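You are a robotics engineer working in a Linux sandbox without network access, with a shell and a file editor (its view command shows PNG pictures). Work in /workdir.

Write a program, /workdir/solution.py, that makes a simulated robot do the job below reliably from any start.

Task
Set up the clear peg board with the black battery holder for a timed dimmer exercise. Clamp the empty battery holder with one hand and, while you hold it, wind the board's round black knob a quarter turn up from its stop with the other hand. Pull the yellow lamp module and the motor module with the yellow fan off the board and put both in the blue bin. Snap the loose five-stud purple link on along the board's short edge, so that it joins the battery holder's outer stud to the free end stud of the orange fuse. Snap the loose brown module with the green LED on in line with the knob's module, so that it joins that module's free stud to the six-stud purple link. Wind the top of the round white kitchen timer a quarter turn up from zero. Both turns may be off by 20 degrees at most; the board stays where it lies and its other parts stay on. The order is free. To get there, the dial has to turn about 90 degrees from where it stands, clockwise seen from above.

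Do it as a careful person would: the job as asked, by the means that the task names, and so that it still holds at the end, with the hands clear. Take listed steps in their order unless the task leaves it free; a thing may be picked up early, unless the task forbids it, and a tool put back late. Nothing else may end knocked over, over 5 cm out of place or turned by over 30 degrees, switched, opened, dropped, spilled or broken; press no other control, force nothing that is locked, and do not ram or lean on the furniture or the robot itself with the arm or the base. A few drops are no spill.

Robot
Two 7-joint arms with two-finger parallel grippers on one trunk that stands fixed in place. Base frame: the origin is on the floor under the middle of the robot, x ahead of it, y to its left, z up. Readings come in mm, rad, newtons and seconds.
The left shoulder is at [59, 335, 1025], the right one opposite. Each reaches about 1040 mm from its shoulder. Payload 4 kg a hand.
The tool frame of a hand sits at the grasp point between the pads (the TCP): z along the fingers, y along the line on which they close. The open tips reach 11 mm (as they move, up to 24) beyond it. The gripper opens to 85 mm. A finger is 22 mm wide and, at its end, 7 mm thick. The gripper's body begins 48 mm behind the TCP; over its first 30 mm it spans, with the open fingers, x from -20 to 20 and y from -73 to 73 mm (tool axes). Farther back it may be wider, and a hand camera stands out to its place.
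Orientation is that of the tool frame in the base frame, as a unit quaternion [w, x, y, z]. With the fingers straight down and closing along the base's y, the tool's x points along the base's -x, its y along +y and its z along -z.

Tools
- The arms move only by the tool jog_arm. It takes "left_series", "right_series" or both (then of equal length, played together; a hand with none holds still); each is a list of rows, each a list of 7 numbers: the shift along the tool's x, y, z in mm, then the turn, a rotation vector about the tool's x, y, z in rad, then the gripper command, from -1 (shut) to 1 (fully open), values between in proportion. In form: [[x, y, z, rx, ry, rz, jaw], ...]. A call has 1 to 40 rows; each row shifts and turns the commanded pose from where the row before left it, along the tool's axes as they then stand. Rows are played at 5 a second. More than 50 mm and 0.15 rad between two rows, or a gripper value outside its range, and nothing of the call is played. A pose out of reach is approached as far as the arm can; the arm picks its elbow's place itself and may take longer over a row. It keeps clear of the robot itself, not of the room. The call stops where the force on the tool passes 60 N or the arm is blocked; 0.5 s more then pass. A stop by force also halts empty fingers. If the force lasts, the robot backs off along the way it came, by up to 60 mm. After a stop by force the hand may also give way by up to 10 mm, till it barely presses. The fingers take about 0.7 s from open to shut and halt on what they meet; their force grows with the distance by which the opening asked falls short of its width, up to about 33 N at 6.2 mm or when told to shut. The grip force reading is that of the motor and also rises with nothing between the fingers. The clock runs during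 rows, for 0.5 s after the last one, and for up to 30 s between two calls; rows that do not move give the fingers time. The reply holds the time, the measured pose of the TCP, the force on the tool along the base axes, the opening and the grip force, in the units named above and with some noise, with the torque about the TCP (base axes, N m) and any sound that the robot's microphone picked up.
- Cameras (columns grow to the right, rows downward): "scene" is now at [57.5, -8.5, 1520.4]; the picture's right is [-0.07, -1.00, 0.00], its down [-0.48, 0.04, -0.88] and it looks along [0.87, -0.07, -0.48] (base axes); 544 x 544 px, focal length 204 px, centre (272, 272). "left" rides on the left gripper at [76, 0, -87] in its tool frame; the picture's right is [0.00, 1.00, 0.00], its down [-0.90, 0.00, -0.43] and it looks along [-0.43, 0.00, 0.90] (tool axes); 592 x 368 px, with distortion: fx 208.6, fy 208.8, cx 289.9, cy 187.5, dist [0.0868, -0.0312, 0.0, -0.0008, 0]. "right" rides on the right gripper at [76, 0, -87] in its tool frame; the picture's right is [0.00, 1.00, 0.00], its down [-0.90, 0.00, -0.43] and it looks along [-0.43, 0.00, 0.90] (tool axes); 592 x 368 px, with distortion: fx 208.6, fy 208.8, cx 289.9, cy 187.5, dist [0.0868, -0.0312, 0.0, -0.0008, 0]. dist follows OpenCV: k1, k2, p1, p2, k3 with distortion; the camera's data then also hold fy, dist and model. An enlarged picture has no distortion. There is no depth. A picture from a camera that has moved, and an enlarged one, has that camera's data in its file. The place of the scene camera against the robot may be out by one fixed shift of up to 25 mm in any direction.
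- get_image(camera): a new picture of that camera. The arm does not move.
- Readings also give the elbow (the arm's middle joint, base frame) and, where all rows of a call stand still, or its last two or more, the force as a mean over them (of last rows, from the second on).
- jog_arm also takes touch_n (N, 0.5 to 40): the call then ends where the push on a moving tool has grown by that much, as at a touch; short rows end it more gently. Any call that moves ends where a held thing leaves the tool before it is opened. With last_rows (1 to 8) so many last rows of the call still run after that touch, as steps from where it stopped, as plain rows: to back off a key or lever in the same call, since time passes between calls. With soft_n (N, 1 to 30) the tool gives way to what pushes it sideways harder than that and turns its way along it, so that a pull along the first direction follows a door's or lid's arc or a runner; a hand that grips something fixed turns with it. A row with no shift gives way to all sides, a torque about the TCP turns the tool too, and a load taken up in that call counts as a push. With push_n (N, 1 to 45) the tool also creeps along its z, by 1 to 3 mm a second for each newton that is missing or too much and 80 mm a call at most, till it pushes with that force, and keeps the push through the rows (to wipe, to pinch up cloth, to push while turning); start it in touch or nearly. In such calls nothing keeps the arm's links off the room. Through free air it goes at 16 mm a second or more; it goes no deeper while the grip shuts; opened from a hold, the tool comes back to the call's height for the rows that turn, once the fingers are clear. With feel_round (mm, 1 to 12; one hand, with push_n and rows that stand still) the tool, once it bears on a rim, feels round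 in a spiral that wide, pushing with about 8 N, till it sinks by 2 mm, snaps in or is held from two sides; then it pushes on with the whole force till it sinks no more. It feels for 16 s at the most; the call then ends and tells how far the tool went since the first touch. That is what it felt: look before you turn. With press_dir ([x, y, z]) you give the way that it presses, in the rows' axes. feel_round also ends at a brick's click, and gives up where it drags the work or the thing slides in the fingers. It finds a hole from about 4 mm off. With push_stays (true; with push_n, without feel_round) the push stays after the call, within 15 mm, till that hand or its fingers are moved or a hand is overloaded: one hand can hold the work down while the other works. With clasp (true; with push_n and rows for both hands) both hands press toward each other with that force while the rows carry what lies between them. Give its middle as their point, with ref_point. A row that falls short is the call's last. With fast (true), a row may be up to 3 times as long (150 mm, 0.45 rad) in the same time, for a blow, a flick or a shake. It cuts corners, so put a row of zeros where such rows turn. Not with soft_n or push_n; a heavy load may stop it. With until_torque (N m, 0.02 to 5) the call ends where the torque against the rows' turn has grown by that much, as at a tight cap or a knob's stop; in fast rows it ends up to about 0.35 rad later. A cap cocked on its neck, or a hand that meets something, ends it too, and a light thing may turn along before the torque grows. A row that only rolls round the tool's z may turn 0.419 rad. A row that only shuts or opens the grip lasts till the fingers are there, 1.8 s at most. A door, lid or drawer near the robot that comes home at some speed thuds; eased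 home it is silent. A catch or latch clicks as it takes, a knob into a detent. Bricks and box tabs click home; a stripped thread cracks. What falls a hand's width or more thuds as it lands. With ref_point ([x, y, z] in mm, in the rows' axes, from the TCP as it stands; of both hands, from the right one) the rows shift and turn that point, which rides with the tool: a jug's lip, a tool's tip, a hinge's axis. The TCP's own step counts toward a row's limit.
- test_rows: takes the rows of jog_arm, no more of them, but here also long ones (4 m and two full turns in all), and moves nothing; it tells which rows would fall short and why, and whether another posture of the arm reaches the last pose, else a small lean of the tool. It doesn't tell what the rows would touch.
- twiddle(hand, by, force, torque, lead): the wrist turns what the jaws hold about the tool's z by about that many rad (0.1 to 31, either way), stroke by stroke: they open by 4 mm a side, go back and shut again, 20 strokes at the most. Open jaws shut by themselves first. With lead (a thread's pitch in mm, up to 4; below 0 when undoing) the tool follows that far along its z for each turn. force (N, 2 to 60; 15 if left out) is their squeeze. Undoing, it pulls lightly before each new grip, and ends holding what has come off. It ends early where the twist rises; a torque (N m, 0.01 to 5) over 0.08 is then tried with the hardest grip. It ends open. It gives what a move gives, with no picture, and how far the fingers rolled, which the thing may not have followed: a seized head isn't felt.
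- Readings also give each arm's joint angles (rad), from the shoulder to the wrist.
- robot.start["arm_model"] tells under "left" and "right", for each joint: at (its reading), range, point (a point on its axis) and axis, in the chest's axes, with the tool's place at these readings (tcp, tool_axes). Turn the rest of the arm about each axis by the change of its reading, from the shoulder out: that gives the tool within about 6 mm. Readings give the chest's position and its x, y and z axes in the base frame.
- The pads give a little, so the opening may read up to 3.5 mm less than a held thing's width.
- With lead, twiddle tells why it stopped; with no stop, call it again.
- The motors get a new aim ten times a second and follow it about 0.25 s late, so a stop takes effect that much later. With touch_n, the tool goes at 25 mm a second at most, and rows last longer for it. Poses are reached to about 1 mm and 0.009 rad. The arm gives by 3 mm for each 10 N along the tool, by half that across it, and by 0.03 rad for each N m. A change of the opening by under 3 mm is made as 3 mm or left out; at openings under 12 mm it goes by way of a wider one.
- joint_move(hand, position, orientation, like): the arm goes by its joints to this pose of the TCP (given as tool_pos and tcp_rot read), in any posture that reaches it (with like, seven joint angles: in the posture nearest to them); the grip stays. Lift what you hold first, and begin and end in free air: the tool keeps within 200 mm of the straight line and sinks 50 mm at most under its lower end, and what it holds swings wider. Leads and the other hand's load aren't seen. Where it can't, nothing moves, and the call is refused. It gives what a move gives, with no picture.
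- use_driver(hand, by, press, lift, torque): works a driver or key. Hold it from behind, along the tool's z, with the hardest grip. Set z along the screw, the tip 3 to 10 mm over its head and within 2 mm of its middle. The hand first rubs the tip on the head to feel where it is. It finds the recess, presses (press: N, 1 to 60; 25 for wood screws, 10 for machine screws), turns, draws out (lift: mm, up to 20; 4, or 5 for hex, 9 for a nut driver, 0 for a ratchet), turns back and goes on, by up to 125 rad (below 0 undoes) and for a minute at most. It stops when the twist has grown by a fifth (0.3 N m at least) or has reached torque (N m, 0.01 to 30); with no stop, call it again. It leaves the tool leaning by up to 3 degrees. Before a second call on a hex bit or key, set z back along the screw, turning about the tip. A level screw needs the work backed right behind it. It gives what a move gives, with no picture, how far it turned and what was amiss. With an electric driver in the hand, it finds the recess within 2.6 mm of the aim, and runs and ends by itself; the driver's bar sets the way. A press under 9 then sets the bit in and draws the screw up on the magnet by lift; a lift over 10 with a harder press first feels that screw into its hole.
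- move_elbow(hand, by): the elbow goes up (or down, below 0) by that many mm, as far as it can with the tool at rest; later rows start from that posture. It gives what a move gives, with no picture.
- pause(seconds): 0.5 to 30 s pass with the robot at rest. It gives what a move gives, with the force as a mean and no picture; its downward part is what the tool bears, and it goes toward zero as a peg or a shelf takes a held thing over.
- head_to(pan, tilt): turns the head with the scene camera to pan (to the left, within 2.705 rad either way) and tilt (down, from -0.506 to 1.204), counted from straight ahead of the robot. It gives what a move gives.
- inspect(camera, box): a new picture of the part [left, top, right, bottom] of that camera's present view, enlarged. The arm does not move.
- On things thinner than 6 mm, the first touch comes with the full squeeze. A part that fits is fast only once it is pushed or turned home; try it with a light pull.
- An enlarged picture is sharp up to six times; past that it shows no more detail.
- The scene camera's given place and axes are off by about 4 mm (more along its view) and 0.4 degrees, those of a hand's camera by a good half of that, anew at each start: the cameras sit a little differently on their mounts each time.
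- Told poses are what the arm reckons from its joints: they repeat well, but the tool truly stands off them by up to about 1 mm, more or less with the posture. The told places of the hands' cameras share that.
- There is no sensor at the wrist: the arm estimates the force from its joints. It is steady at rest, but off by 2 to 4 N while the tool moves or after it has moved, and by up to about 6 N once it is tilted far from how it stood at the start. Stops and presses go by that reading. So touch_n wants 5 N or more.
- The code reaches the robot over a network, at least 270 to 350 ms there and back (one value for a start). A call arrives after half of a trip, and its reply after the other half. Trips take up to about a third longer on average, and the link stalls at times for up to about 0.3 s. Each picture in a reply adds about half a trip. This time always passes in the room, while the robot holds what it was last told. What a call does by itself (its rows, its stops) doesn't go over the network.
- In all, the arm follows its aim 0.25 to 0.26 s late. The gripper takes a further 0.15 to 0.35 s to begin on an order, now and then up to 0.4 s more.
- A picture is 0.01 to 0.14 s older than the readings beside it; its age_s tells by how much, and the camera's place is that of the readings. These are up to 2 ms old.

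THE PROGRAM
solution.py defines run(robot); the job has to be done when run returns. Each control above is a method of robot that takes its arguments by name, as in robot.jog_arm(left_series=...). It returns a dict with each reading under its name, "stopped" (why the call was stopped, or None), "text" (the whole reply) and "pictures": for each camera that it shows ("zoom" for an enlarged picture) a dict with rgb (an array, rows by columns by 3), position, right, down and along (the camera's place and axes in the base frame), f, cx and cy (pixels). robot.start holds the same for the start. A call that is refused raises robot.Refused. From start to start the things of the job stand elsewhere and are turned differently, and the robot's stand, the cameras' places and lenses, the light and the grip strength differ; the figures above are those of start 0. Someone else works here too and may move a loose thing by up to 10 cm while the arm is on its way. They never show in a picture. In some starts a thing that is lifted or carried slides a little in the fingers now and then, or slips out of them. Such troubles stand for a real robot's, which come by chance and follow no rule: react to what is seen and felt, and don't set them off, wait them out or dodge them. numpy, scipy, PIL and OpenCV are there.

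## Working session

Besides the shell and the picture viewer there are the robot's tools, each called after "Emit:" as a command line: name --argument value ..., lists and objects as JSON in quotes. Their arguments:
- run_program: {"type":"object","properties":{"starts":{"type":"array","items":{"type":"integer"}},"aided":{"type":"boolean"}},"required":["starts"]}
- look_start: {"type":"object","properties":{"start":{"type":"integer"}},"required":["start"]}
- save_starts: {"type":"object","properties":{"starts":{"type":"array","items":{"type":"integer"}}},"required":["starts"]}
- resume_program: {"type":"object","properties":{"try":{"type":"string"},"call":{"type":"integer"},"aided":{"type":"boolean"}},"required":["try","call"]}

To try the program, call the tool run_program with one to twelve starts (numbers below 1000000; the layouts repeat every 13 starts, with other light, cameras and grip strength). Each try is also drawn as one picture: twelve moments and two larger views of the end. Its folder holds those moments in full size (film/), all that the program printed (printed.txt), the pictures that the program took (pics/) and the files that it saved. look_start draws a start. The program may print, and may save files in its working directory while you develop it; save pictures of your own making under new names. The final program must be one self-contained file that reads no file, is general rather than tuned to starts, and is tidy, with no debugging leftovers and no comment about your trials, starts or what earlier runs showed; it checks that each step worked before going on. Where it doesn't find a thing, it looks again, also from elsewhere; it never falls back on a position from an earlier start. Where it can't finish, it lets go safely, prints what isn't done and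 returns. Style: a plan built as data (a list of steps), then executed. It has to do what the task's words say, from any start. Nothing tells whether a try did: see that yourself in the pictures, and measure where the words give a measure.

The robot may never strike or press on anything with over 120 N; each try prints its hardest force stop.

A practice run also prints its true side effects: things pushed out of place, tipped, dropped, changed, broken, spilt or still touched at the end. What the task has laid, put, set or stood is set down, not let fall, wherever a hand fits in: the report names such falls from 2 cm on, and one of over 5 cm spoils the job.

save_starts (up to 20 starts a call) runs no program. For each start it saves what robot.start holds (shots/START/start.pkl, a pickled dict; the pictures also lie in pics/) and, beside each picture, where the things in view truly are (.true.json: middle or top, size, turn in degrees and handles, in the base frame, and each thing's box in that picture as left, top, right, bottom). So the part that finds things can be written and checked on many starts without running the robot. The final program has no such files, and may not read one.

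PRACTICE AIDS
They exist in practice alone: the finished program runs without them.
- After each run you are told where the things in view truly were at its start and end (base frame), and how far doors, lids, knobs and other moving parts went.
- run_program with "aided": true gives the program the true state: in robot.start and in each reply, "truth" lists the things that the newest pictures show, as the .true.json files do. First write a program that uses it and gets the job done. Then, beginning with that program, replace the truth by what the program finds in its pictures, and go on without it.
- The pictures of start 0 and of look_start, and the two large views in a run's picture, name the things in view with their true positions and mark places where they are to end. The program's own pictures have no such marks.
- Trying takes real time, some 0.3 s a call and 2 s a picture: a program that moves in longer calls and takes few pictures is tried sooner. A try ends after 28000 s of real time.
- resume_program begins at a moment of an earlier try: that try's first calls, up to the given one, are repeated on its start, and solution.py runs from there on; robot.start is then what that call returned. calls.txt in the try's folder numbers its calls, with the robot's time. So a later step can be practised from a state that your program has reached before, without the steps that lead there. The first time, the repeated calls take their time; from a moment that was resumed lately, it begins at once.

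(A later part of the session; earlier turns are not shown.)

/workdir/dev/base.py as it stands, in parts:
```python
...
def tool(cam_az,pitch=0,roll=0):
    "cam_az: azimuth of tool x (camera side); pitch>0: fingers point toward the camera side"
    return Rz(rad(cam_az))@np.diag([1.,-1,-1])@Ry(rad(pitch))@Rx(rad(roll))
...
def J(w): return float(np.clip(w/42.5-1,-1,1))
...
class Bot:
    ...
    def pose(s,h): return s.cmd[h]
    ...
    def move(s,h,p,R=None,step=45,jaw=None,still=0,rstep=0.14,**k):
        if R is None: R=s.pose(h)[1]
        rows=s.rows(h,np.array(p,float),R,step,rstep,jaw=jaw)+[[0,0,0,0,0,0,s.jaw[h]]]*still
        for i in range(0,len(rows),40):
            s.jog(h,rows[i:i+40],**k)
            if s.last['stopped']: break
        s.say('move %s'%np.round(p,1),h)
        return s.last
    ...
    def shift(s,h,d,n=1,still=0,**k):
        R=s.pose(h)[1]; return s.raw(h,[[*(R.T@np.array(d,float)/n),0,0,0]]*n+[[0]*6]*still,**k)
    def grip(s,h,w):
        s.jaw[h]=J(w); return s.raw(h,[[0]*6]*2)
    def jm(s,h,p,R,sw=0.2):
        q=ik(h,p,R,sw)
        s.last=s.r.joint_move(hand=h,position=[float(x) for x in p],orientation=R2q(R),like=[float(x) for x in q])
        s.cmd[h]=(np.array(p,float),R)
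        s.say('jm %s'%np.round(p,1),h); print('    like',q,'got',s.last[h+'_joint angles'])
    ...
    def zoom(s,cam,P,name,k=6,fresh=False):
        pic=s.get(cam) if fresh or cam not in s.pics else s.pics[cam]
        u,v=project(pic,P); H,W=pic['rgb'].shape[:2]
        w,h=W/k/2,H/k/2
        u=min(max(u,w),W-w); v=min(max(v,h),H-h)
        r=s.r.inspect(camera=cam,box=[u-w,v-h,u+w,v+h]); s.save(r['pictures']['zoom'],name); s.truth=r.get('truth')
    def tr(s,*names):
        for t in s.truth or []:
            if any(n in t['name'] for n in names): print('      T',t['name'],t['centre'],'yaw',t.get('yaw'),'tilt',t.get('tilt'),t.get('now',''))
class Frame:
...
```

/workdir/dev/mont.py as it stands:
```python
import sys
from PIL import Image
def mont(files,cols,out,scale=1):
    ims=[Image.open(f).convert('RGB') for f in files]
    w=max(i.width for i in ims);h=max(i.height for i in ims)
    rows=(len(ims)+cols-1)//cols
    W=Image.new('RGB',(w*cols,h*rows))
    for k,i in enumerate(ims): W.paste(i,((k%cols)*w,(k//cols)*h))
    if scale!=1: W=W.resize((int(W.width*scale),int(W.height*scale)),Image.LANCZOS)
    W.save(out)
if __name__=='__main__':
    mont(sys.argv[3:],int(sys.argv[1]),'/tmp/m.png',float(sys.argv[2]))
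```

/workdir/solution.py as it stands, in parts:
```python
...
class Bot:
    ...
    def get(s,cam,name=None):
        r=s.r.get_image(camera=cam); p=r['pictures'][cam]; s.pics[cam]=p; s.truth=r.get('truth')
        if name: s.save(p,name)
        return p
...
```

```bash
cd /workdir; cat dev/base.py > solution.py; cat >> solution.py <<'EOF'
def run(robot):
    b=Bot(robot); B=Frame(541,70,-90); N=Frame(766,292,6)
    b.move('right',[350,-400,1200],None)
    h='left'
    R=tool(0)
    b.jm(h,B(-14,0,1000),R)
    b.move(h,B(-14,22,980),R,jaw=J(34),still=3)
    b.move(h,B(-14,22,935),step=5,touch_n=6)
    b.grip(h,0)
    b.shift(h,[0,0,30],n=10)
    b.move(h,B(-14,0,1050))
    b.zoom(h,b.pose(h)[0]-[0,0,20],'in0',1.5,True); b.tr('lamp mod')
    b.move(h,[560,450,1050],tool(0,60))
    b.move(h,[560,450,990],step=10,touch_n=6)
    b.move(h,[560,450,930],step=2,touch_n=5)
    b.zoom(h,b.pose(h)[0]-[0,0,20],'in1',1.5,True); b.tr('lamp mod')
    b.grip(h,34)
    b.zoom(h,b.pose(h)[0]-[0,0,20],'in2',1.5,True); b.tr('lamp mod')
    b.move(h,[560,450,1050],step=20)
    R=tool(0)
    b.move(h,B(98,15,1050),R)
    b.move(h,B(98,15,980),R,jaw=J(32),still=3)
    b.move(h,B(98,15,936),step=5,touch_n=6)
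    b.grip(h,0)
    b.shift(h,[0,0,30],n=10)
    b.move(h,B(98,15,1050))
    b.zoom(h,b.pose(h)[0]-[0,0,20],'f0',1.5,True); b.tr('fan')
    b.move(h,[460,380,1050],R)
    b.move(h,[460,380,924+28],step=10,touch_n=6)
    b.zoom(h,b.pose(h)[0]-[0,0,20],'f1',1.5,True); b.tr('fan')
    b.grip(h,32)
    b.zoom(h,b.pose(h)[0]-[0,0,20],'f2',1.5,True); b.tr('fan')
    b.move(h,[460,380,1050],step=20)
    b.zoom(h,[460,380,920],'f3',1.5,True); b.tr('fan','lamp mod')
EOF
```

```text
(no output)
```

Emit:
run_program --starts '[11]' --aided true

```text
start 11: the program ran to its end; ended at 74 s after 36 calls; force stops 0; side effects: fan motor was let fall 2 cm into its place; picture: runs/019_start11/film.png
truly, at the start (base frame, mm): battery holder middle [590.0, 168.0, 915.0], turned -90.0 degrees; dimmer knob middle [485.0, 28.0, 924.0], turned to 0.0 degrees (shut 0.0, open 270.0); lamp module middle [541.0, 84.0, 928.0], turned -90.0 degrees; spares bin middle [766.0, 292.0, 962.0], turned 6.0 degrees; fan motor middle [541.0, -28.0, 929.0], turned -90.0 degrees; practice board middle [541.0, 70.0, 904.0], turned -90.0 degrees; dial middle [764.0, -139.0, 948.0], turned to 0.0 degrees (shut 0.0, open 355.0); medium link middle [457.0, 112.0, 917.0], turned -90.0 degrees; fuse module middle [457.0, 168.0, 910.0], turned -90.0 degrees; lamp switch module middle [485.0, 84.0, 910.0], turned -90.0 degrees; green led module middle [441.0, -150.0, 906.0], turned 0.0 degrees; fan middle [541.0, -28.0, 950.0], turned to -0.0 degrees (shut 0.0, open 360.0); medium link middle [457.0, 0.0, 917.0], turned -90.0 degrees; fan key middle [485.0, -28.0, 920.0], slid to -0.0 (shut 0.0, open 3.0); dimmer module middle [485.0, 28.0, 911.0], turned -90.0 degrees;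 push key module middle [485.0, -28.0, 911.0], turned -90.0 degrees
truly, at the end (base frame, mm): battery holder middle [589.0, 168.0, 915.0], turned -90.0 degrees; dimmer knob middle [485.0, 28.0, 924.0], turned to 0.0 degrees (shut 0.0, open 270.0); lamp module middle [577.0, 450.0, 916.0], turned -90.0 degrees; spares bin middle [766.0, 292.0, 962.0], turned 6.0 degrees; fan motor middle [444.0, 380.0, 917.0], turned -89.0 degrees; practice board middle [541.0, 70.0, 904.0], turned -90.0 degrees; dial middle [764.0, -139.0, 948.0], turned to 0.0 degrees (shut 0.0, open 355.0); fan middle [444.0, 380.0, 938.0], turned to 0.9 degrees (shut 0.0, open 360.0); five-stud link middle [571.0, 280.0, 905.0], turned 0.0 degrees; fuse module middle [457.0, 168.0, 910.0], turned -90.0 degrees; left side bench drawer middle [546.0, 354.0, 778.0], slid to 0.0 (shut 0.0, open 415.0); medium link middle [457.0, 112.0, 917.0], turned -90.0 degrees; front bay spring middle [590.0, 142.0, 920.0], slid to -0.0 (shut 0.0, open 3.0); magnifying glass middle [448.0, 680.0, 909.0], turned -80.0 degrees; battery middle [491.0, -392.0, 911.0], turned -4.0 degrees; lamp switch middle [482.0, 84.0, 917.0], slid to 0.0 (shut 0.0, open 6.0)
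truly, parts that move: dimmer knob turns from 0 (shut) to 270 (open) degrees: 0 at the start, 0 to 0 on the way, 0 at the end; dial turns from 0 (shut) to 355 (open) degrees: 0 at the start, 0 to 0 on the way, 0 at the end; fan turns from 0 (shut) to 360 (open) degrees: -0 at the start, -0 to 0.9 on the way, 0.9 at the end; fan key slides from 0 (shut) to 3 (open) mm: -0 at the start, -0 to -0 on the way, -0 at the end; back bay spring slides from 0 (shut) to 3 (open) mm: -0 at the start, -0 to -0 on the way, -0 at the end; front bay spring slides from 0 (shut) to 3 (open) mm: -0 at the start, -0 to -0 on the way, -0 at the end; left side bench drawer slides from 0 (shut) to 415 (open) mm: 0 at the start, 0 to 0 on the way, 0 at the end; lamp switch slides from 0 (shut) to 6 (open) mm: 0 at the start, 0 to 0 on the way, 0 at the end
-1.7] T=[0.07, -0.18, 0.0] w=22.6 g=32.9  
      T lamp module [519.0, 84.0, 1042.0] yaw -90.0 tilt 0 
29.7 move [ 560  450 1050] l p=[559.9, 449.9, 1050.6] F=[-1.6, -1.0, -4.1] T=[0.13, -0.82, 0.2] w=22.6 g=32.8  
32.9 move [560 450 990] l p=[560.3, 449.9, 989.7] F=[-0.8, -0.7, -3.2] T=[0.08, -0.57, 0.34] w=22.6 g=33.1  
37.1 move [560 450 930] l p=[560.5, 450.3, 962.6] F=[-2.7, 0.3, -4.1] T=[-0.05, -0.94, 0.2] w=22.6 g=32.9 STOP 
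      T lamp module [556.0, 450.0, 940.0] yaw -90.0 tilt 60 
39.7 raw [0 0 0 0 0 0] l p=[560.5, 450.3, 962.6] F=[-2.6, 0.1, -4.8] T=[-0.07, -0.93, 0.2] w=34.0 g=0.1  
      T lamp module [577.0, 450.0, 916.0] yaw -90.0 tilt 0 
42.5 move [ 560  450 1050] l p=[559.9, 449.8, 1049.9] F=[-1.9, 0.7, -3.1] T=[-0.04, -0.55, 0.17] w=34.0 g=0.1  
48.0 move [ 556.  -28. 1050.] l p=[555.8, -29.0, 1050.4] F=[-0.4, 0.2, -1.1] T=[-0.06, 0.03, -0.06] w=34.0 g=0.0  
49.7 move [556. -28. 980.] l p=[555.5, -28.5, 979.7] F=[-1.8, 0.1, -1.4] T=[-0.17, -0.24, 0.07] w=31.1 g=0.1  
52.3 move [556. -28. 936.] l p=[555.8, -28.6, 935.4] F=[-1.1, 0.1, -2.9] T=[0.0, -0.22, 0.03] w=31.1 g=0.0  
53.9 raw [0 0 0 0 0 0] l p=[555.8, -28.3, 935.9] F=[-0.5, 1.3, -1.1] T=[-0.01, -0.2, 0.01] w=22.6 g=32.7  ['heard: pop']
56.7 raw [ -0.   0. -30.   0.   0.   0.] l p=[555.5, -28.7, 965.4] F=[-0.5, 0.4, -1.5] T=[0.07, -0.07, -0.06] w=22.6 g=33.5  
58.0 move [ 556.  -28. 1050.] l p=[556.0, -28.8, 1050.6] F=[-1.0, 0.1, -1.5] T=[-0.12, -0.16, -0.03] w=22.6 g=33.0  
      T fan motor [541.0, -28.0, 1043.0] yaw -90.0 tilt 0 
      T fan [541.0, -28.0, 1064.0] yaw None tilt None -0.0
      T fan key [485.0, -28.0, 920.0] yaw None tilt None -0.0
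62.6 move [ 460  380 1050] l p=[459.4, 378.9, 1049.9] F=[-0.5, 1.6, -2.6] T=[-0.36, 0.08, -0.05] w=22.6 g=32.7  
67.5 move [460 380 952] l p=[460.4, 379.1, 951.5] F=[-1.8, -0.5, -1.1] T=[0.15, -0.21, 0.03] w=22.6 g=32.6  
      T fan motor [445.0, 379.0, 945.0] yaw -90.0 tilt 4 
      T fan [443.0, 379.0, 966.0] yaw None tilt None 0.0
70.1 raw [0 0 0 0 0 0] l p=[460.4, 379.1, 951.8] F=[-1.9, -0.5, -0.6] T=[0.16, -0.22, 0.04] w=31.8 g=0.0  
      T fan motor [444.0, 380.0, 917.0] yaw -89.0 tilt 0 
      T fan [444.0, 380.0, 938.0] yaw None tilt None 0.9
73.0 move [ 460  380 1050] l p=[460.1, 378.7, 1049.8] F=[-0.9, 0.8, -2.9] T=[-0.16, -0.08, 0.03] w=31.8 g=0.1  
      T lamp module [577.0, 450.0, 916.0] yaw -90.0 tilt 0 
      T fan motor [444.0, 380.0, 917.0] yaw -89.0 tilt 0 
      T fan [444.0, 380.0, 938.0] yaw None tilt None 0.9
```

```bash
cd /workdir; d=runs/019_start11; cat $d/printed.txt | cut -c1-200; python3 dev/mont.py 3 0.9 $d/in?.png $d/f?.png
```

```text
4.0 move [ 350 -400 1200] r p=[350.5, -399.9, 1198.6] F=[-0.6, -0.5, -0.3] T=[0.11, -0.15, -0.19] w=85.1 g=0.1  
14.1 jm [ 541.   84. 1000.] l p=[540.8, 83.7, 999.6] F=[0.0, -0.5, -0.9] T=[0.07, 0.07, 0.03] w=85.1 g=0.0  
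    like [ 0.3   0.6  -0.32  1.2   0.18  1.37 -0.6 ] got [0.309, 0.609, -0.309, 1.189, 0.18, 1.368, -0.597]
16.1 move [563.  84. 980.] l p=[563.3, 83.5, 980.6] F=[-1.2, -1.0, -0.7] T=[0.11, -0.09, 0.01] w=34.4 g=0.1  
18.9 move [563.  84. 935.] l p=[563.0, 84.5, 935.2] F=[-0.5, 0.8, 0.5] T=[-0.09, -0.2, -0.11] w=34.4 g=0.1  
20.5 raw [0 0 0 0 0 0] l p=[562.7, 83.9, 936.1] F=[-1.7, -0.8, 1.4] T=[-0.13, -0.21, -0.07] w=22.6 g=33.3  
23.2 raw [  0.   0. -30.   0.   0.   0.] l p=[562.8, 84.0, 965.6] F=[-1.3, -0.4, -0.6] T=[-0.01, -0.2, 0.07] w=22.6 g=32.7  ['heard: pop']
24.4 move [ 541.   84. 1050.] l p=[540.2, 83.6, 1050.5] F=[-1.2, 0.3, -1.7] T=[0.07, -0.18, 0.0] w=22.6 g=32.9  
      T lamp module [519.0, 84.0, 1042.0] yaw -90.0 tilt 0 
29.7 move [ 560  450 1050] l p=[559.9, 449.9, 1050.6] F=[-1.6, -1.0, -4.1] T=[0.13, -0.82, 0.2] w=22.6 g=32.8  
32.9 move [560 450 990] l p=[560.3, 449.9, 989.7] F=[-0.8, -0.7, -3.2] T=[0.08, -0.57, 0.34] w=22.6 g=33.1  
37.1 move [560 450 930] l p=[560.5, 450.3, 962.6] F=[-2.7, 0.3, -4.1] T=[-0.05, -0.94, 0.2] w=22.6 g=32.9 STOP 
      T lamp module [556.0, 450.0, 940.0] yaw -90.0 tilt 60 
39.7 raw [0 0 0 0 0 0] l p=[560.5, 450.3, 962.6] F=[-2.6, 0.1, -4.8] T=[-0.07, -0.93, 0.2] w=34.0 g=0.1  
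      T lamp module [577.0, 450.0, 916.0] yaw -90.0 tilt 0 
42.5 move [ 560  450 1050] l p=[559.9, 449.8, 1049.9] F=[-1.9, 0.7, -3.1] T=[-0.04, -0.55, 0.17] w=34.0 g=0.1  
48.0 move [ 556.  -28. 1050.] l p=[555.8, -29.0, 1050.4] F=[-0.4, 0.2, -1.1] T=[-0.06, 0.03, -0.06] w=34.0 g=0.0  
49.7 move [556. -28. 980.] l p=[555.5, -28.5, 979.7] F=[-1.8, 0.1, -1.4] T=[-0.17, -0.24, 0.07] w=31.1 g=0.1  
52.3 move [556. -28. 936.] l p=[555.8, -28.6, 935.4] F=[-1.1, 0.1, -2.9] T=[0.0, -0.22, 0.03] w=31.1 g=0.0  
53.9 raw [0 0 0 0 0 0] l p=[555.8, -28.3, 935.9] F=[-0.5, 1.3, -1.1] T=[-0.01, -0.2, 0.01] w=22.6 g=32.7  ['heard: pop']
56.7 raw [ -0.   0. -30.   0.   0.   0.] l p=[555.5, -28.7, 965.4] F=[-0.5, 0.4, -1.5] T=[0.07, -0.07, -0.06] w=22.6 g=33.5  
58.0 move [ 556.  -28. 1050.] l p=[556.0, -28.8, 1050.6] F=[-1.0, 0.1, -1.5] T=[-0.12, -0.16, -0.03] w=22.6 g=33.0  
      T fan motor [541.0, -28.0, 1043.0] yaw -90.0 tilt 0 
      T fan [541.0, -28.0, 1064.0] yaw None tilt None -0.0
      T fan key [485.0, -28.0, 920.0] yaw None tilt None -0.0
62.6 move [ 460  380 1050] l p=[459.4, 378.9, 1049.9] F=[-0.5, 1.6, -2.6] T=[-0.36, 0.08, -0.05] w=22.6 g=32.7  
67.5 move [460 380 952] l p=[460.4, 379.1, 951.5] F=[-1.8, -0.5, -1.1] T=[0.15, -0.21, 0.03] w=22.6 g=32.6  
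      T fan motor [445.0, 379.0, 945.0] yaw -90.0 tilt 4 
      T fan [443.0, 379.0, 966.0] yaw None tilt None 0.0
70.1 raw [0 0 0 0 0 0] l p=[460.4, 379.1, 951.8] F=[-1.9, -0.5, -0.6] T=[0.16, -0.22, 0.04] w=31.8 g=0.0  
      T fan motor [444.0, 380.0, 917.0] yaw -89.0 tilt 0 
      T fan [444.0, 380.0, 938.0] yaw None tilt None 0.9
73.0 move [ 460  380 1050] l p=[460.1, 378.7, 1049.8] F=[-0.9, 0.8, -2.9] T=[-0.16, -0.08, 0.03] w=31.8 g=0.1  
      T lamp module [577.0, 450.0, 916.0] yaw -90.0 tilt 0 
      T fan motor [444.0, 380.0, 917.0] yaw -89.0 tilt 0 
      T fan [444.0, 380.0, 938.0] yaw None tilt None 0.9
```

View /tmp/m.png

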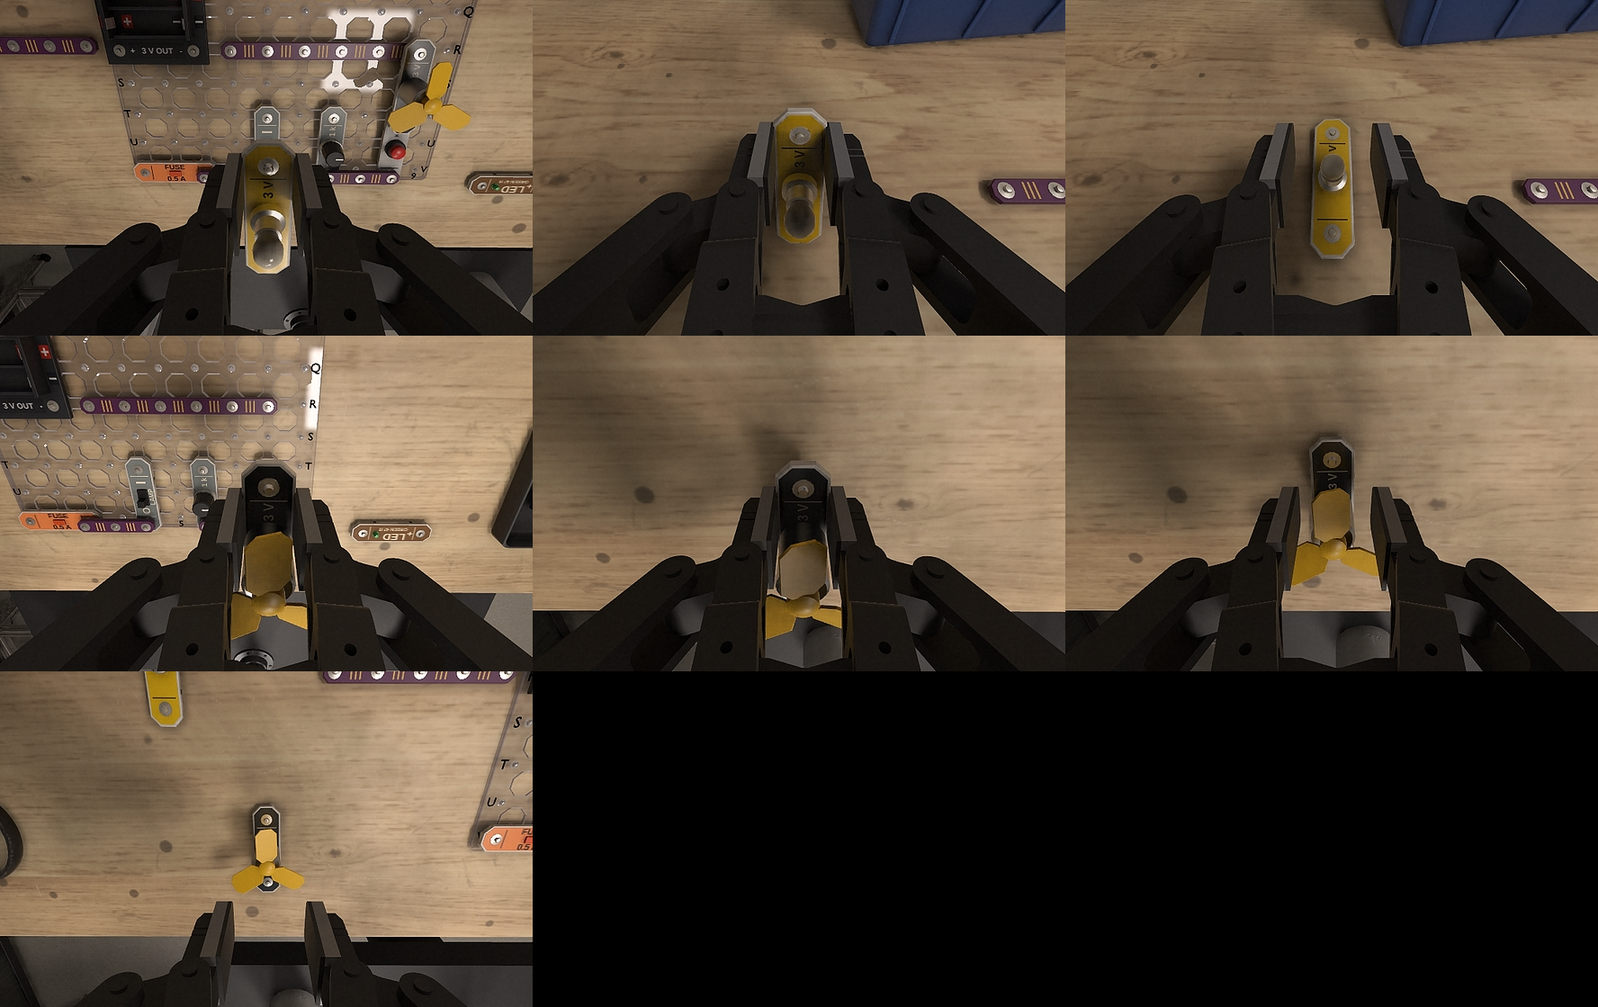

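```bash
cd /workdir; cat > dev/layouts.py <<'EOF'
LAY={0:((639,70,-90),(775,-258),(911,25,-141),(539,-150)),1:((620,102,-90),(748,-242),(907,59,-150),(520,-118)),2:((530,-5,-168),(573,-218),(864,-118,72),(478,-200)),
3:((457,83,102),(685,-288),(860,-49,-66),(504,-200)),4:((467,28,-43),(747,-395),(870,-93,-160),None),5:((472,143,78),(856,-119),(817,171,70),(513,-200)),
6:((657,20,-90),(851,-308),(894,-32,-169),(557,-200)),7:((459,54,178),(599,-367),(781,-115,176),(402,-150)),8:((520,177,-93),(644,-70),(911,1,-67),(520,-92)),
9:((532,153,-90),(613,-91),(829,-56,31),(520,-100)),10:((490,151,159),(815,4),(797,186,-4),(470,-57)),11:((541,70,-90),(764,-139),(766,292,6),(441,-150)),12:((556,20,-90),(712,-218),(904,152,-39),(456,-200))}
EOF
cat > /tmp/binopt.py <<'EOF'
import sys,time; sys.path.insert(0,'/workdir/dev')
from base import *
from layouts import LAY
def box(x,y,z,step=12):
    g=[np.linspace(a,b,max(2,int(np.ceil((b-a)/step))+1)) for a,b in (x,y,z)]
    P=np.stack(np.meshgrid(*g,indexing='ij'),-1).reshape(-1,3)
    e=sum((P[:,i]==g[i][0])|(P[:,i]==g[i][-1]) for i in range(3))
    return P[e>=2]
def hand(w):
    pts=[]
    for s in (1,-1):
        f=[box((-11,11),(w/2,w/2+13),(-18,23))]
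        for t in np.linspace(0,1,6):
            f.append(np.array([[x,(w/2+33)*(1-t)+69*t,-22-52*t] for x in (-17,17)]))
        pts+= [p*[1,s,1] for p in f]
    pts+=[box((-20,20),(-42,42),(-105,-48),20),box((-55,-40),(-16,16),(-121,-85),9),box((66,98),(-13,13),(-117,-86),32),box((38,76),(-45,45),(-165,-143),45)]
    for z in np.arange(-105,-270,-11):
        pts.append(np.array([[38*np.cos(a),38*np.sin(a),z] for a in np.radians(np.arange(90,271,22.5))]))
    return np.vstack(pts)
def module(off,beta):
    P=np.vstack([box((-39,39),(-8,8),(0,7),40),[[30*np.cos(a),30*np.sin(a),38] for a in np.radians([0,120,240])]])
    # module frame: x toward camera side, z up ; fingertip point at (off,0,1)
    R=tool(0,beta); return (P-[off,0,1])@R+[0,0,23]
def clear(P):
    x,y,z=P[...,0],P[...,1],P[...,2]
    return np.maximum(np.maximum(z-1025,-118-y),np.minimum(np.minimum(68-abs(x),103-y),np.maximum(y+108,z-965))).min(-1)
def tools(az,pitch,roll):
    return Rot.from_euler('z',az[:,None],degrees=True).as_matrix()@np.diag([1.,-1,-1])@Rot.from_euler('YX',np.c_[pitch,roll],degrees=True).as_matrix()
def solve(bin_,h,off,beta,margin=6,rollmax=0,L=730):
    N=Frame(*bin_); S=N.R.T@(np.array([60,330 if h=='left' else -330,1025.])-N.c)
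    H=hand(32); M=module(off,beta); A=np.vstack([H,M])
    head=math.degrees(math.atan2(-S[1],-S[0]))
    lo=np.array([-60,-100,head-60,0,-rollmax,0,0]); hi=np.array([60,90,head+60,75,rollmax+1e-6,120,1.3])
    def cost(X):
        R=tools(X[:,2],X[:,3],X[:,4]); Q=np.einsum('nij,kj->nki',R,A)
        z=904+X[:,5]-Q[:,len(H):,2].min(1)
        p=np.c_[X[:,:2],z]
        g=np.radians(X[:,3]*X[:,6]); a=np.radians(X[:,2]); d=np.c_[-np.sin(g)*np.cos(a),-np.sin(g)*np.sin(a),np.cos(g)]
        bad=0
        rise=(1040-904-X[:,5])/d[:,2]
        for t in np.linspace(0,1,9):
            q=p+d*(rise*t)[:,None]
            bad=np.maximum(bad,margin-clear(Q+q[:,None]))
            bad=np.maximum(bad,np.linalg.norm(q-309.5*R[:,:,2]-S,axis=1)-L)
        return X[:,5]+10*bad+0.02*X[:,3]
    rng=np.random.default_rng(0)
    X=rng.uniform(lo,hi,(600,7)); c=cost(X); i=np.argsort(c)[:60]; X,c=X[i],c[i]
    for it in range(120):
        a,b,e=[rng.permutation(60) for _ in range(3)]
        Y=np.where(rng.random(X.shape)<0.9,X[a]+0.6*(X[b]-X[e]),X); Y=np.clip(Y,lo,hi); cy=cost(Y); k=cy<c; X[k]=Y[k]; c[k]=cy[k]
    i=np.argmin(c); return c[i],X[i]-[0,0,head,0,0,0,0]
if __name__=='__main__':
  for k in [0,1,4,6,9,12,2,3,8]:
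    for h in ('left','right'):
        for off,beta in [(15,0),(27,0),(27,-20)]:
            t=time.time(); c,X=solve(LAY[k][2],h,off,beta); print(k,h,off,beta,'%.1f'%c,X,'%.1fs'%(time.time()-t),flush=True)
            if c<2 or c>100: break
EOF
python3 /tmp/binopt.py
```

```text
0 left 15 0 26.1 [-22.08 -55.03   8.22  34.11   0.    25.39   0.75] 0.5s
0 left 27 0 24.0 [-21.55 -48.4   11.06  37.22   0.    23.21   0.56] 0.5s
0 left 27 -20 3.6 [-21.39 -46.22   9.84  35.39   0.     2.93   0.81] 0.5s
0 right 15 0 45.3 [  3.96 -87.29   7.94  40.18   0.    44.4    0.54] 0.5s
0 right 27 0 40.5 [  0.44 -88.     9.15  42.8    0.    39.62   0.42] 0.5s
0 right 27 -20 26.2 [ -0.42 -67.64   9.17  42.25   0.    25.37   0.5 ] 0.5s
1 left 15 0 26.4 [-24.93 -43.67   7.01  34.95   0.    25.65   0.9 ] 0.5s
1 left 27 0 18.9 [-19.85 -49.28   2.03  33.45   0.    18.24   0.85] 0.5s
1 left 27 -20 2.9 [-21.92 -46.68   4.25  33.92   0.     2.17   0.72] 0.5s
1 right 15 0 51.4 [ 12.04 -93.05   6.66  44.65   0.    50.49   0.44] 0.5s
1 right 27 0 44.7 [  3.04 -93.37   5.04  46.28   0.    43.76   0.42] 0.5s
1 right 27 -20 30.9 [  7.24 -66.6    5.19  45.4    0.    30.     0.45] 0.5s
4 left 15 0 14.0 [ -0.36 -74.96 -42.35  66.22   0.    12.62   0.11] 0.5s
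4 left 27 0 22.1 [ -7.21 -66.97 -37.9   60.72   0.    20.84   0.35] 0.5s
4 left 27 -20 6.0 [-23.82 -47.79   0.73  38.88   0.     5.25   0.55] 0.5s
4 right 15 0 34.8 [ -9.06 -57.2    6.89  31.08   0.    34.23   0.71] 0.5s
4 right 27 0 30.1 [-17.43 -67.97   3.46  32.76   0.    29.41   0.66] 0.5s
4 right 27 -20 13.2 [-15.35 -64.21   7.37  32.54   0.    12.57   0.68] 0.5s
6 left 15 0 32.1 [-24.52 -61.38 -14.02  43.16   0.    31.27   0.44] 0.5s
6 left 27 0 28.9 [-24.24 -61.49 -10.29  42.26   0.    28.09   0.53] 0.5s
6 left 27 -20 16.5 [-20.4  -52.11 -13.    42.07   0.    15.65   0.6 ] 0.5s
6 right 15 0 41.6 [ 2.53 24.94 -5.19 37.18  0.   40.81  0.54] 0.5s
6 right 27 0 36.3 [-3.54 32.14 -5.16 39.09  0.   35.51  0.46] 0.5s
6 right 27 -20 20.4 [-1.91 29.21 -5.19 38.26  0.   19.67  0.53] 0.5s
9 left 15 0 25.1 [23.61 14.41 10.36 32.42  0.   24.44  0.9 ] 0.5s
9 left 27 0 18.6 [23.28 15.8  11.16 32.2   0.   17.98  0.81] 0.5s
9 left 27 -20 1.8 [18.74 15.68 12.24 31.9   0.    1.21  0.77] 0.5s
9 right 15 0 30.5 [ 4.29 24.1   0.08 26.46  0.   30.01  0.63] 0.5s
9 right 27 0 23.1 [33.15 -4.82  8.39 31.23  0.   22.49  0.7 ] 0.5s
9 right 27 -20 0.6 [32.68 29.29  9.86 29.15  0.    0.    0.87] 0.5s
12 left 15 0 24.4 [ 27.03 -57.64   8.51  33.59   0.    23.74   0.83] 0.5s
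12 left 27 0 20.2 [ 22.1  -38.18  17.63  35.91   0.    19.44   0.74] 0.5s
12 left 27 -20 12.1 [ 15.34 -57.47  -0.43  31.42   0.    11.42   0.74] 0.5s
12 right 15 0 10.6 [ -0.19 -74.66  21.15  64.33   0.     9.36   0.01] 0.5s
12 right 27 0 1.5 [ -0.43 -72.7   21.64  67.4    0.     0.19   0.  ] 0.5s
2 left 15 0 43.9 [ -7.91 -23.16   0.55  50.34   0.    42.58   0.99] 0.5s
2 left 27 0 33.8 [ -8.27 -17.93   0.99  49.15   0.    32.86   0.75] 0.5s
2 left 27 -20 23.3 [ 0.78 27.31  7.08 39.95  0.   22.55  0.61] 0.5s
2 right 15 0 7.4 [23.96 13.11 15.02 26.92  0.    6.84  1.09] 0.5s
2 right 27 0 10.5 [26.31  2.25 15.94 32.56  0.    9.83  0.59] 0.5s
2 right 27 -20 0.5 [14.7  20.41 10.69 25.17  0.    0.    0.99] 0.5s
3 left 15 0 25.3 [ 23.84 -63.35  -1.83  32.91   0.    24.69   0.75] 0.5s
3 left 27 0 19.1 [ 21.7  -48.55   1.53  34.13   0.    18.42   0.72] 0.5s
3 left 27 -20 4.5 [ 25.37 -40.59   3.53  36.58   0.     3.77   0.62] 0.5s
3 right 15 0 23.6 [ -2.19 -99.55   6.6   40.71   0.    22.75   0.59] 0.5s
3 right 27 0 18.4 [ 19.05 -35.82 -34.38  28.31   0.    17.87   1.18] 0.5s
3 right 27 -20 8.7 [  0.93 -32.76   1.78  23.93   0.     8.25   1.15] 0.5s
8 left 15 0 27.3 [ 22.89 -63.41   0.5   36.95   0.    26.59   0.67] 0.5s
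8 left 27 0 23.1 [ 23.13 -41.75   7.27  41.2    0.    22.32   0.86] 0.5s
8 left 27 -20 6.9 [ 22.66 -49.33   5.22  39.81   0.     6.13   0.61] 0.5s
8 right 15 0 13.9 [ -0.96 -73.69   3.52  68.43   0.    12.51   0.  ] 0.5s
8 right 27 0 28.1 [  2.79 -43.07  -1.7   35.25   0.    27.16   0.56] 0.5s
8 right 27 -20 11.8 [ -4.35 -43.56   9.16  34.71   0.    11.04   0.76] 0.5s
```

```bash
cd /workdir; cat > dev/p1_motion.py <<'EOF'
import math
from collections import namedtuple

import cv2
import numpy as np
from scipy import ndimage
from scipy.optimize import least_squares
from scipy.spatial.transform import Rotation

# Lengths are in mm, angles in degrees unless a name says otherwise.

UP = np.array([0.0, 0.0, 1.0])
DOWNWARD = np.diag([1.0, -1.0, -1.0])
UPPER_ARM, FOREARM, HAND = 420.7, 314.3, 309.5
STRETCH = 728.0                                   # farthest use of shoulder to wrist
JOINT_LIMITS = np.array([2.95, 2.1, 2.95, 2.45, 2.95, 1.99, 2.9])   # rad, with a reserve
ELBOW_OUT = 0.2                                   # rad, the elbow's usual lean


class Trouble(Exception):
    """A step cannot go on as it was begun."""


class Slipped(Trouble):
    """The carried part has left the fingers."""


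# ---------------------------------------------------------------- geometry

def wrap(angle):
    return (angle + 180.0) % 360.0 - 180.0


def turn(axis, angle):
    return Rotation.from_euler(axis, angle, degrees=True).as_matrix()


def attitude(heading, pitch=0.0, roll=0.0):
    """Tool axes: camera side toward `heading`, fingers leaning that way by `pitch`."""
    return turn("z", heading) @ DOWNWARD @ turn("y", pitch) @ turn("x", roll)


def lean_and_heading(axes):
    """Split tool axes into a lean (rotation vector) and the heading under it."""
    normal = np.cross(-UP, axes[:, 2])
    size = np.linalg.norm(normal)
    lean = normal * math.atan2(size, -axes[2, 2]) / max(size, 1e-9)
    upright = Rotation.from_rotvec(-lean).as_matrix() @ axes
    return lean, math.degrees(math.atan2(upright[1, 0], upright[0, 0]))


def bearing(vector):
    return math.degrees(math.atan2(vector[1], vector[0]))


class Place(namedtuple("Place", "x y z yaw")):
    """Where a thing stands: the middle of its underside and its turn."""

    @property
    def origin(self):
        return np.array(self[:3], float)

    def point(self, local):
        return self.origin + np.asarray(local, float) @ turn("z", self.yaw).T

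    def local(self, point):
        return (np.asarray(point, float) - self.origin) @ turn("z", self.yaw)

    def child(self, x, y, z, yaw=0.0):
        return Place(*self.point([x, y, z]), wrap(self.yaw + yaw))

    def distance(self, other):
        return math.hypot(self.x - other.x, self.y - other.y)


Pose = namedtuple("Pose", "at axes")


def raised(pose, height):
    return Pose(pose.at + UP * height, pose.axes)


def between(start, end, step, swing=None):
    """Poses after `start` up to `end`, turning about the vertical by `swing`."""
    lean0, heading0 = lean_and_heading(start.axes)
    lean1, heading1 = lean_and_heading(end.axes)
    if swing is None:
        swing = wrap(heading1 - heading0)
    angle = math.radians(abs(swing)) + np.linalg.norm(lean1 - lean0)
    count = max(1, math.ceil(max(np.linalg.norm(end.at - start.at) / step, angle / 0.13)))
    return [Pose(start.at + t * (end.at - start.at),
                 Rotation.from_rotvec(lean0 + t * (lean1 - lean0)).as_matrix()
                 @ attitude(heading0 + t * swing))
            for t in np.arange(1, count + 1) / count]


# ---------------------------------------------------------------- arms

class Arm:
    """One arm: its reach, its commanded pose and its moves."""

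    def __init__(self, robot, name):
        self.robot, self.name = robot, name
        self.side = 1 if name == "left" else -1
        self.shoulder = np.array(robot.start["chest position"]) + [60.0, 330.0 * self.side, 0.0]
        self.reading = robot.start
        self.pose = self.measured
        self.opening = 85.0
        self.load = None
        self.sounds = []

    @property
    def measured(self):
        w, x, y, z = self.reading[self.name + "_tcp_rot"]
        return Pose(np.array(self.reading[self.name + "_tool_pos"], float),
                    Rotation.from_quat([x, y, z, w]).as_matrix())

    @property
    def width(self):
        return self.reading[self.name + "_width"]

    @property
    def force(self):
        return np.array(self.reading[self.name + "_contact_force"], float)

    def elbow_and_wrist(self, pose):
        wrist = pose.at - HAND * pose.axes[:, 2]
        span = np.linalg.norm(wrist - self.shoulder)
        if not 250.0 < span <= STRETCH:
            return None
        along = (wrist - self.shoulder) / span
        foot = (UPPER_ARM ** 2 - FOREARM ** 2 + span ** 2) / (2 * span)
        up = UP - along * along[2]
        up /= np.linalg.norm(up)
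        out = math.cos(ELBOW_OUT) * up + math.sin(ELBOW_OUT) * self.side * np.cross(up, along)
        return self.shoulder + foot * along + math.sqrt(UPPER_ARM ** 2 - foot ** 2) * out, wrist

    def joints(self, pose):
        """Joint angles (rad) for a pose, or None beyond the arm's stretch."""
        bones = self.elbow_and_wrist(pose)
        if bones is None:
            return None
        elbow, wrist = bones
        frame, angles = np.eye(3), []
        for bone in (elbow - self.shoulder, wrist - elbow, pose.axes[:, 2]):
            x, y, z = frame.T @ bone
            pair = [math.atan2(y, x), math.atan2(math.hypot(x, y), z)]
            frame = frame @ Rotation.from_euler("ZY", pair).as_matrix()
            angles += pair
        x, y, _ = -frame.T @ pose.axes[:, 0]
        return np.array(angles + [math.atan2(y, x)])

    def reaches(self, *poses):
        """Whether the arm can go through these poses with no joint at its end."""
        before = None
        for pose in poses:
            angles = self.joints(pose)
            if angles is None or np.any(np.abs(angles) > JOINT_LIMITS):
                return False
            if before is not None and abs(angles[6] - before[6]) > math.pi:
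                return False
            before = angles
        return True

    def drawn_in(self, pose):
        """The pose, moved level toward the shoulder as far as the reach demands."""
        toward = (self.shoulder - pose.at) * [1, 1, 0]
        toward /= np.linalg.norm(toward)
        for distance in np.arange(0.0, 400.0, 5.0):
            trial = Pose(pose.at + toward * distance, pose.axes)
            angles = self.joints(trial)
            if angles is not None and angles[5] < JOINT_LIMITS[5]:
                return trial
        return pose

    def note(self, reply):
        self.reading = reply
        for line in reply["text"].splitlines():
            if line.startswith("heard"):
                self.sounds += [sound for sound in ("pop", "snap", "thud") if sound in line]

    def rows(self, poses):
        jaw = float(np.clip(self.opening / 42.5 - 1.0, -1.0, 1.0))
        rows, last = [], self.pose
        for pose in poses:
            shift = last.axes.T @ (pose.at - last.at)
            spin = Rotation.from_matrix(last.axes.T @ pose.axes).as_rotvec()
            count = max(1, math.ceil(max(np.linalg.norm(shift) / 48.0, np.linalg.norm(spin) / 0.145)))
            for part in range(count):
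                back = Rotation.from_rotvec(-spin * part / count)
                rows.append([*map(float, back.apply(shift / count)), *map(float, spin / count), jaw])
            last = pose
        return rows

    def jog(self, rows, **options):
        self.note(self.robot.jog_arm(**{self.name + "_series": rows}, **options))
        return self.reading["stopped"]

    def follow(self, poses, **options):
        """Go through the poses. True if a touch that was asked for ended the move."""
        rows = self.rows(poses)
        for first in range(0, len(rows), 40):
            stopped = self.jog(rows[first:first + 40], **options)
            short = "out of reach" in self.reading["text"]
            if stopped or short:
                break
        self.pose = self.measured if stopped or short else poses[-1]
        if self.load and self.width < self.load.width - 5:
            self.load = None
            raise Slipped("the part slipped out of the %s hand" % self.name)
        if stopped and "touch_n" in options and "as much as was asked" in stopped:
            return True
        if stopped:
            raise Trouble("the %s arm stopped: %s" % (self.name, stopped))
        if np.linalg.norm(self.pose.at - poses[-1].at) > 3:
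            raise Trouble("the %s arm fell short" % self.name)
        return False

    def line(self, pose, step=40.0, **options):
        return self.follow(between(self.pose, pose, step), **options)

    def route(self, start, goal, height):
        """Poses from start to goal by way of `height`, or None."""
        def aloft(pose):
            return self.drawn_in(raised(pose, max(0.0, height - pose.at[2])))

        out, over = aloft(start), aloft(goal)
        swing = wrap(lean_and_heading(goal.axes)[1] - lean_and_heading(start.axes)[1])
        best = None
        for way in (swing, swing - math.copysign(360.0, swing)):
            poses = between(start, out, 30.0) + between(out, over, 35.0, way) + between(over, goal, 30.0)
            poses = [self.drawn_in(pose) for pose in poses[:-1]] + [goal]
            angles = [self.joints(pose) for pose in [start] + poses]
            rolls = np.unwrap([a[6] for a in angles if a is not None])
            if best is None or np.abs(rolls[1:]).max() < best[0] - 0.01:
                best = np.abs(rolls[1:]).max(), poses
        return best[1]

    def travel(self, goal, height):
        self.follow(self.route(self.pose, goal, height))

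    def grip(self, opening):
        self.opening = opening
        self.follow([self.pose] * 2)
EOF
cat > dev/dbg_collect.py <<'EOF'

import pickle
def run(robot):
    np.set_printoptions(precision=2,suppress=True,linewidth=200)
    arms={h:Arm(robot,h) for h in ('left','right')}
    T={}; shots=[]
    def upd(r):
        for t in r.get('truth') or []: T[t['name']]=t
    upd(robot.start)
    def shot(cam,tag,P=None,k=None,box=None):
        r=robot.get_image(camera=cam); upd(r); pic=r['pictures'][cam]
        if P is not None:
            d=np.array(P)-pic['position']; u=pic['cx']+pic['f']*(d@pic['right'])/(d@pic['along']); v=pic['cy']+pic['f']*(d@pic['down'])/(d@pic['along'])
            H,W=pic['rgb'].shape[:2]; w,h=W/k/2,H/k/2; u=min(max(u,w),W-w); v=min(max(v,h),H-h)
            r=robot.inspect(camera=cam,box=[u-w,v-h,u+w,v+h]); upd(r); pic=r['pictures']['zoom']
        shots.append(dict(tag=tag,cam=cam,pic=pic,truth=r.get('truth'),pose=tuple(arms[cam].measured) if cam in arms else None))
    def sw(a):
        e=np.array(a.reading[a.name+'_elbow']); m=a.elbow_and_wrist(a.measured)
        print('%.1f'%a.reading['time'],a.name,a.measured.at,'q',np.array(a.reading[a.name+'_joint angles']),'pred',a.joints(a.measured),'elbow err',None if m is None else e-m[0])
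    def park(a):
        a.travel(Pose(np.array([300,470.*a.side,1180]),attitude(0)),1090); sw(a)
    for a in arms.values(): sw(a); park(a)
    robot.head_to(pan=0,tilt=0.8)
    shot('scene','wide')
    for x in (490,800):
        for y in (-330,0,330): shot('scene','tile',[x,y*(1 if x<600 else 1.15),900],4 if x>600 else 3.6)
    b=T['practice board']; B=Place(b['centre'][0],b['centre'][1],900,b['yaw'])
    for h,a in arms.items():
        az=bearing(B.origin-a.shoulder)
        for d in (-90,0,90):
            R=attitude(az+d); p=B.origin+[0,0,140]-R[:,0]*20
            a.travel(a.drawn_in(Pose(p,R)),1040); sw(a); shot(h,'board',B.origin,1.35)
        for n in ('five-stud link','green led module','dial','spares bin'):
            if n not in T: print('missing',n); continue
            c=np.array(T[n]['centre'],float)
            if min(arms.values(),key=lambda m:np.linalg.norm(m.shoulder-c)) is not a: continue
            az=bearing(c-a.shoulder)
            if n=='spares bin':
                R=attitude(az,45); p=np.array([c[0],c[1],1110])-turn('z',az)[:,0]*110
            elif n=='dial':
                R=attitude(az,27); p=np.array([c[0],c[1],944])-R[:,2]*90
            else:
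                R=attitude(90*a.side); p=np.array([c[0],c[1],990]); a.opening=34
            a.travel(a.drawn_in(Pose(p,R)),1090); sw(a); shot(h,n); shot(h,n+'z',c,1.5); a.opening=85
        park(a)
    pickle.dump(dict(shots=shots,T=T),open('data.pkl','wb'))
    print({k:(v['centre'],v.get('yaw')) for k,v in T.items() if any(s in k for s in ('link','mug','lamp','bin','resis','led'))})
EOF
cat dev/p1_motion.py dev/dbg_collect.py > solution.py
```

```text
(no output)
```

Emit:
run_program --starts '[0]' --aided true

```text
start 0: the program ran to its end; ended at 84 s after 48 calls; force stops 0; side effects: none; picture: runs/020_start0/film.png
truly, at the start (base frame, mm): battery holder middle [688.0, 168.0, 915.0], turned -90.0 degrees; dimmer knob middle [583.0, 28.0, 924.0], turned to 0.0 degrees (shut 0.0, open 270.0); lamp module middle [639.0, 84.0, 928.0], turned -90.0 degrees; spares bin middle [911.0, 25.0, 962.0], turned -141.0 degrees; fan motor middle [639.0, -28.0, 929.0], turned -90.0 degrees; practice board middle [639.0, 70.0, 904.0], turned -90.0 degrees; dial middle [775.0, -258.0, 948.0], turned to 0.0 degrees (shut 0.0, open 355.0); green led module middle [539.0, -150.0, 906.0], turned 0.0 degrees; magnifying glass middle [548.0, 680.0, 909.0], turned -80.0 degrees; medium link middle [555.0, 0.0, 917.0], turned -90.0 degrees; fan key middle [583.0, -28.0, 920.0], slid to -0.0 (shut 0.0, open 3.0); battery middle [595.0, -278.0, 911.0], turned 0.0 degrees; push key module middle [583.0, -28.0, 911.0], turned -90.0 degrees; fan middle [639.0, -28.0, 950.0], turned to -0.0 degrees (shut 0.0, open 360.0)
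truly, at the end (base frame, mm): battery holder middle [688.0, 168.0, 915.0], turned -90.0 degrees; lamp module middle [639.0, 84.0, 928.0], turned -90.0 degrees; spares bin middle [911.0, 25.0, 962.0], turned -141.0 degrees; fan motor middle [639.0, -28.0, 929.0], turned -90.0 degrees; practice board middle [639.0, 70.0, 904.0], turned -90.0 degrees; dial middle [775.0, -258.0, 948.0], turned to 0.0 degrees (shut 0.0, open 355.0); battery middle [589.0, -392.0, 911.0], turned -4.0 degrees; magnifying glass middle [548.0, 680.0, 909.0], turned -80.0 degrees; battery middle [605.0, -354.0, 911.0], turned 2.0 degrees; battery tray middle [597.0, -335.0, 910.0], turned 0.0 degrees; battery middle [604.0, -316.0, 911.0], turned 2.0 degrees; microfibre cloth middle [604.0, -616.0, 903.0], its own corners [[433.0, -452.0, 903.0], [442.0, -776.0, 904.0], [765.0, -773.0, 903.0], [756.0, -450.0, 905.0]], 100% lying open; battery middle [595.0, -278.0, 911.0], turned 0.0 degrees
truly, parts that move: dimmer knob turns from 0 (shut) to 270 (open) degrees: 0 at the start, 0 to 0 on the way, 0 at the end; dial turns from 0 (shut) to 355 (open) degrees: 0 at the start, 0 to 0 on the way, 0 at the end; fan key slides from 0 (shut) to 3 (open) mm: -0 at the start, -0 to -0 on the way, -0 at the end; fan turns from 0 (shut) to 360 (open) degrees: -0 at the start, -0 to -0 on the way, -0 at the end; lamp switch slides from 0 (shut) to 6 (open) mm: 0 at the start, 0 to 0 on the way, 0 at the end; back bay spring slides from 0 (shut) to 3 (open) mm: -0 at the start, -0 to -0 on the way, -0 at the end; front bay spring slides from 0 (shut) to 3 (open) mm: -0 at the start, -0 to -0 on the way, -0 at the end; right side bench drawer slides from 0 (shut) to 415 (open) mm: 0 at the start, 0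 to 0 on the way, 0 at the end
pred [-0.31  0.12  1.02  1.13 -0.11  1.95 -2.48] elbow err [-19.42  26.05   1.58]
12.4 right [ 300.3 -470.1 1180.7] q [-0.09 -0.1   0.38  1.51  0.04  1.72  0.48] pred [-2.63  0.13  2.28  1.5  -0.11  1.73 -0.36] elbow err [11.08 25.94  2.28]
24.6 left [ 647.6   87.9 1040.7] q [ 0.38  0.9  -0.05  0.48  0.04  1.77  1.59] pred [-0.34  0.9  -0.23  0.47  0.18  1.78  1.55] elbow err [-3.78 -5.62  1.97]
29.4 left [ 620.8   78.6 1041.1] q [ 0.48  0.8   0.18  0.68 -0.13  1.68  0.06] pred [-0.34  0.8  -0.25  0.67  0.18  1.68 -0.07] elbow err [-15.46 -31.8    1.72]
34.2 left [ 631.    52.  1040.8] q [ 0.55  0.89  0.41  0.5  -0.33  1.78 -1.5 ] pred [-0.4   0.89 -0.23  0.49  0.18  1.77 -1.66] elbow err [-17.64 -38.72  -1.71]
missing five-stud link
40.2 left [ 808.    62.7 1110.7] q [ 0.43  0.67  0.19  0.99 -0.2   0.71  0.12] pred [-0.22  0.68 -0.28  0.98  0.29  0.72 -0.16] elbow err [-17.98 -45.99   2.71]
46.9 left [ 299.7  470.  1180. ] q [-0.02 -0.1   0.45  1.52  0.04  1.72  0.47] pred [ 2.64  0.13 -2.28  1.5   0.1   1.72  0.37] elbow err [  8.46 -21.78   2.61]
52.0 right [ 582.2   54.4 1040. ] q [ 0.64  0.97  0.04  0.33 -0.04  1.85 -1.59] pred [ 0.6   0.97  0.22  0.33 -0.19  1.85  1.64] elbow err [-4.8   6.36  1.33]
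57.0 right [ 593.2   38.8 1039.4] q [ 0.59  0.97 -0.11  0.34  0.1   1.84 -0.01] pred [ 0.57  0.97  0.22  0.34 -0.19  1.84  0.04] elbow err [ 0.03 -0.56  0.1 ]
61.8 right [ 603.8   23.5 1039.3] q [ 0.54  0.97 -0.26  0.34  0.23  1.84  1.55] pred [ 0.54  0.96  0.22  0.34 -0.19  1.84 -1.56] elbow err [ 5.31 -6.56 -0.82]
70.6 right [ 539.3 -150.5  989.7] q [ 0.59  0.54  0.4   1.35 -0.2   1.29 -1.77] pred [ 0.16  0.54  0.35  1.34 -0.19  1.29  2.08] elbow err [-31.37  82.91  -0.06]
77.7 right [ 734.9 -261.9 1025. ] q [ 0.13  0.58  0.06  1.24 -0.04  0.85  0.04] pred [-0.07  0.6   0.32  1.23 -0.27  0.87  0.17] elbow err [-6.04 42.69  3.55]
83.6 right [ 299.8 -470.4 1180.3] q [-0.24 -0.09  0.25  1.51  0.03  1.71  0.5 ] pred [-2.65  0.14  2.3   1.51 -0.11  1.72 -0.37] elbow err [13.34 29.93  2.49]
{'lamp module': ([639.0, 84.0, 928.0], -90.0), 'spares bin': ([911.0, 25.0, 962.0], -141.0), 'green led module': ([539.0, -150.0, 906.0], 0.0), 'medium link': ([555.0, 0.0, 917.0], -90.0), 'six-stud link': ([667.0, 42.0, 910.0], -90.0), 'lamp switch': ([580.0, 84.0, 917.0], None), 'lamp switch module': ([583.0, 84.0, 910.0], -90.0), 'resistor module': ([950.0, -11.0, 909.0], 46.0), 'long link': ([966.0, -44.0, 909.0], 33.0), 'five-stud link': ([669.0, 280.0, 905.0], 0.0)}
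```

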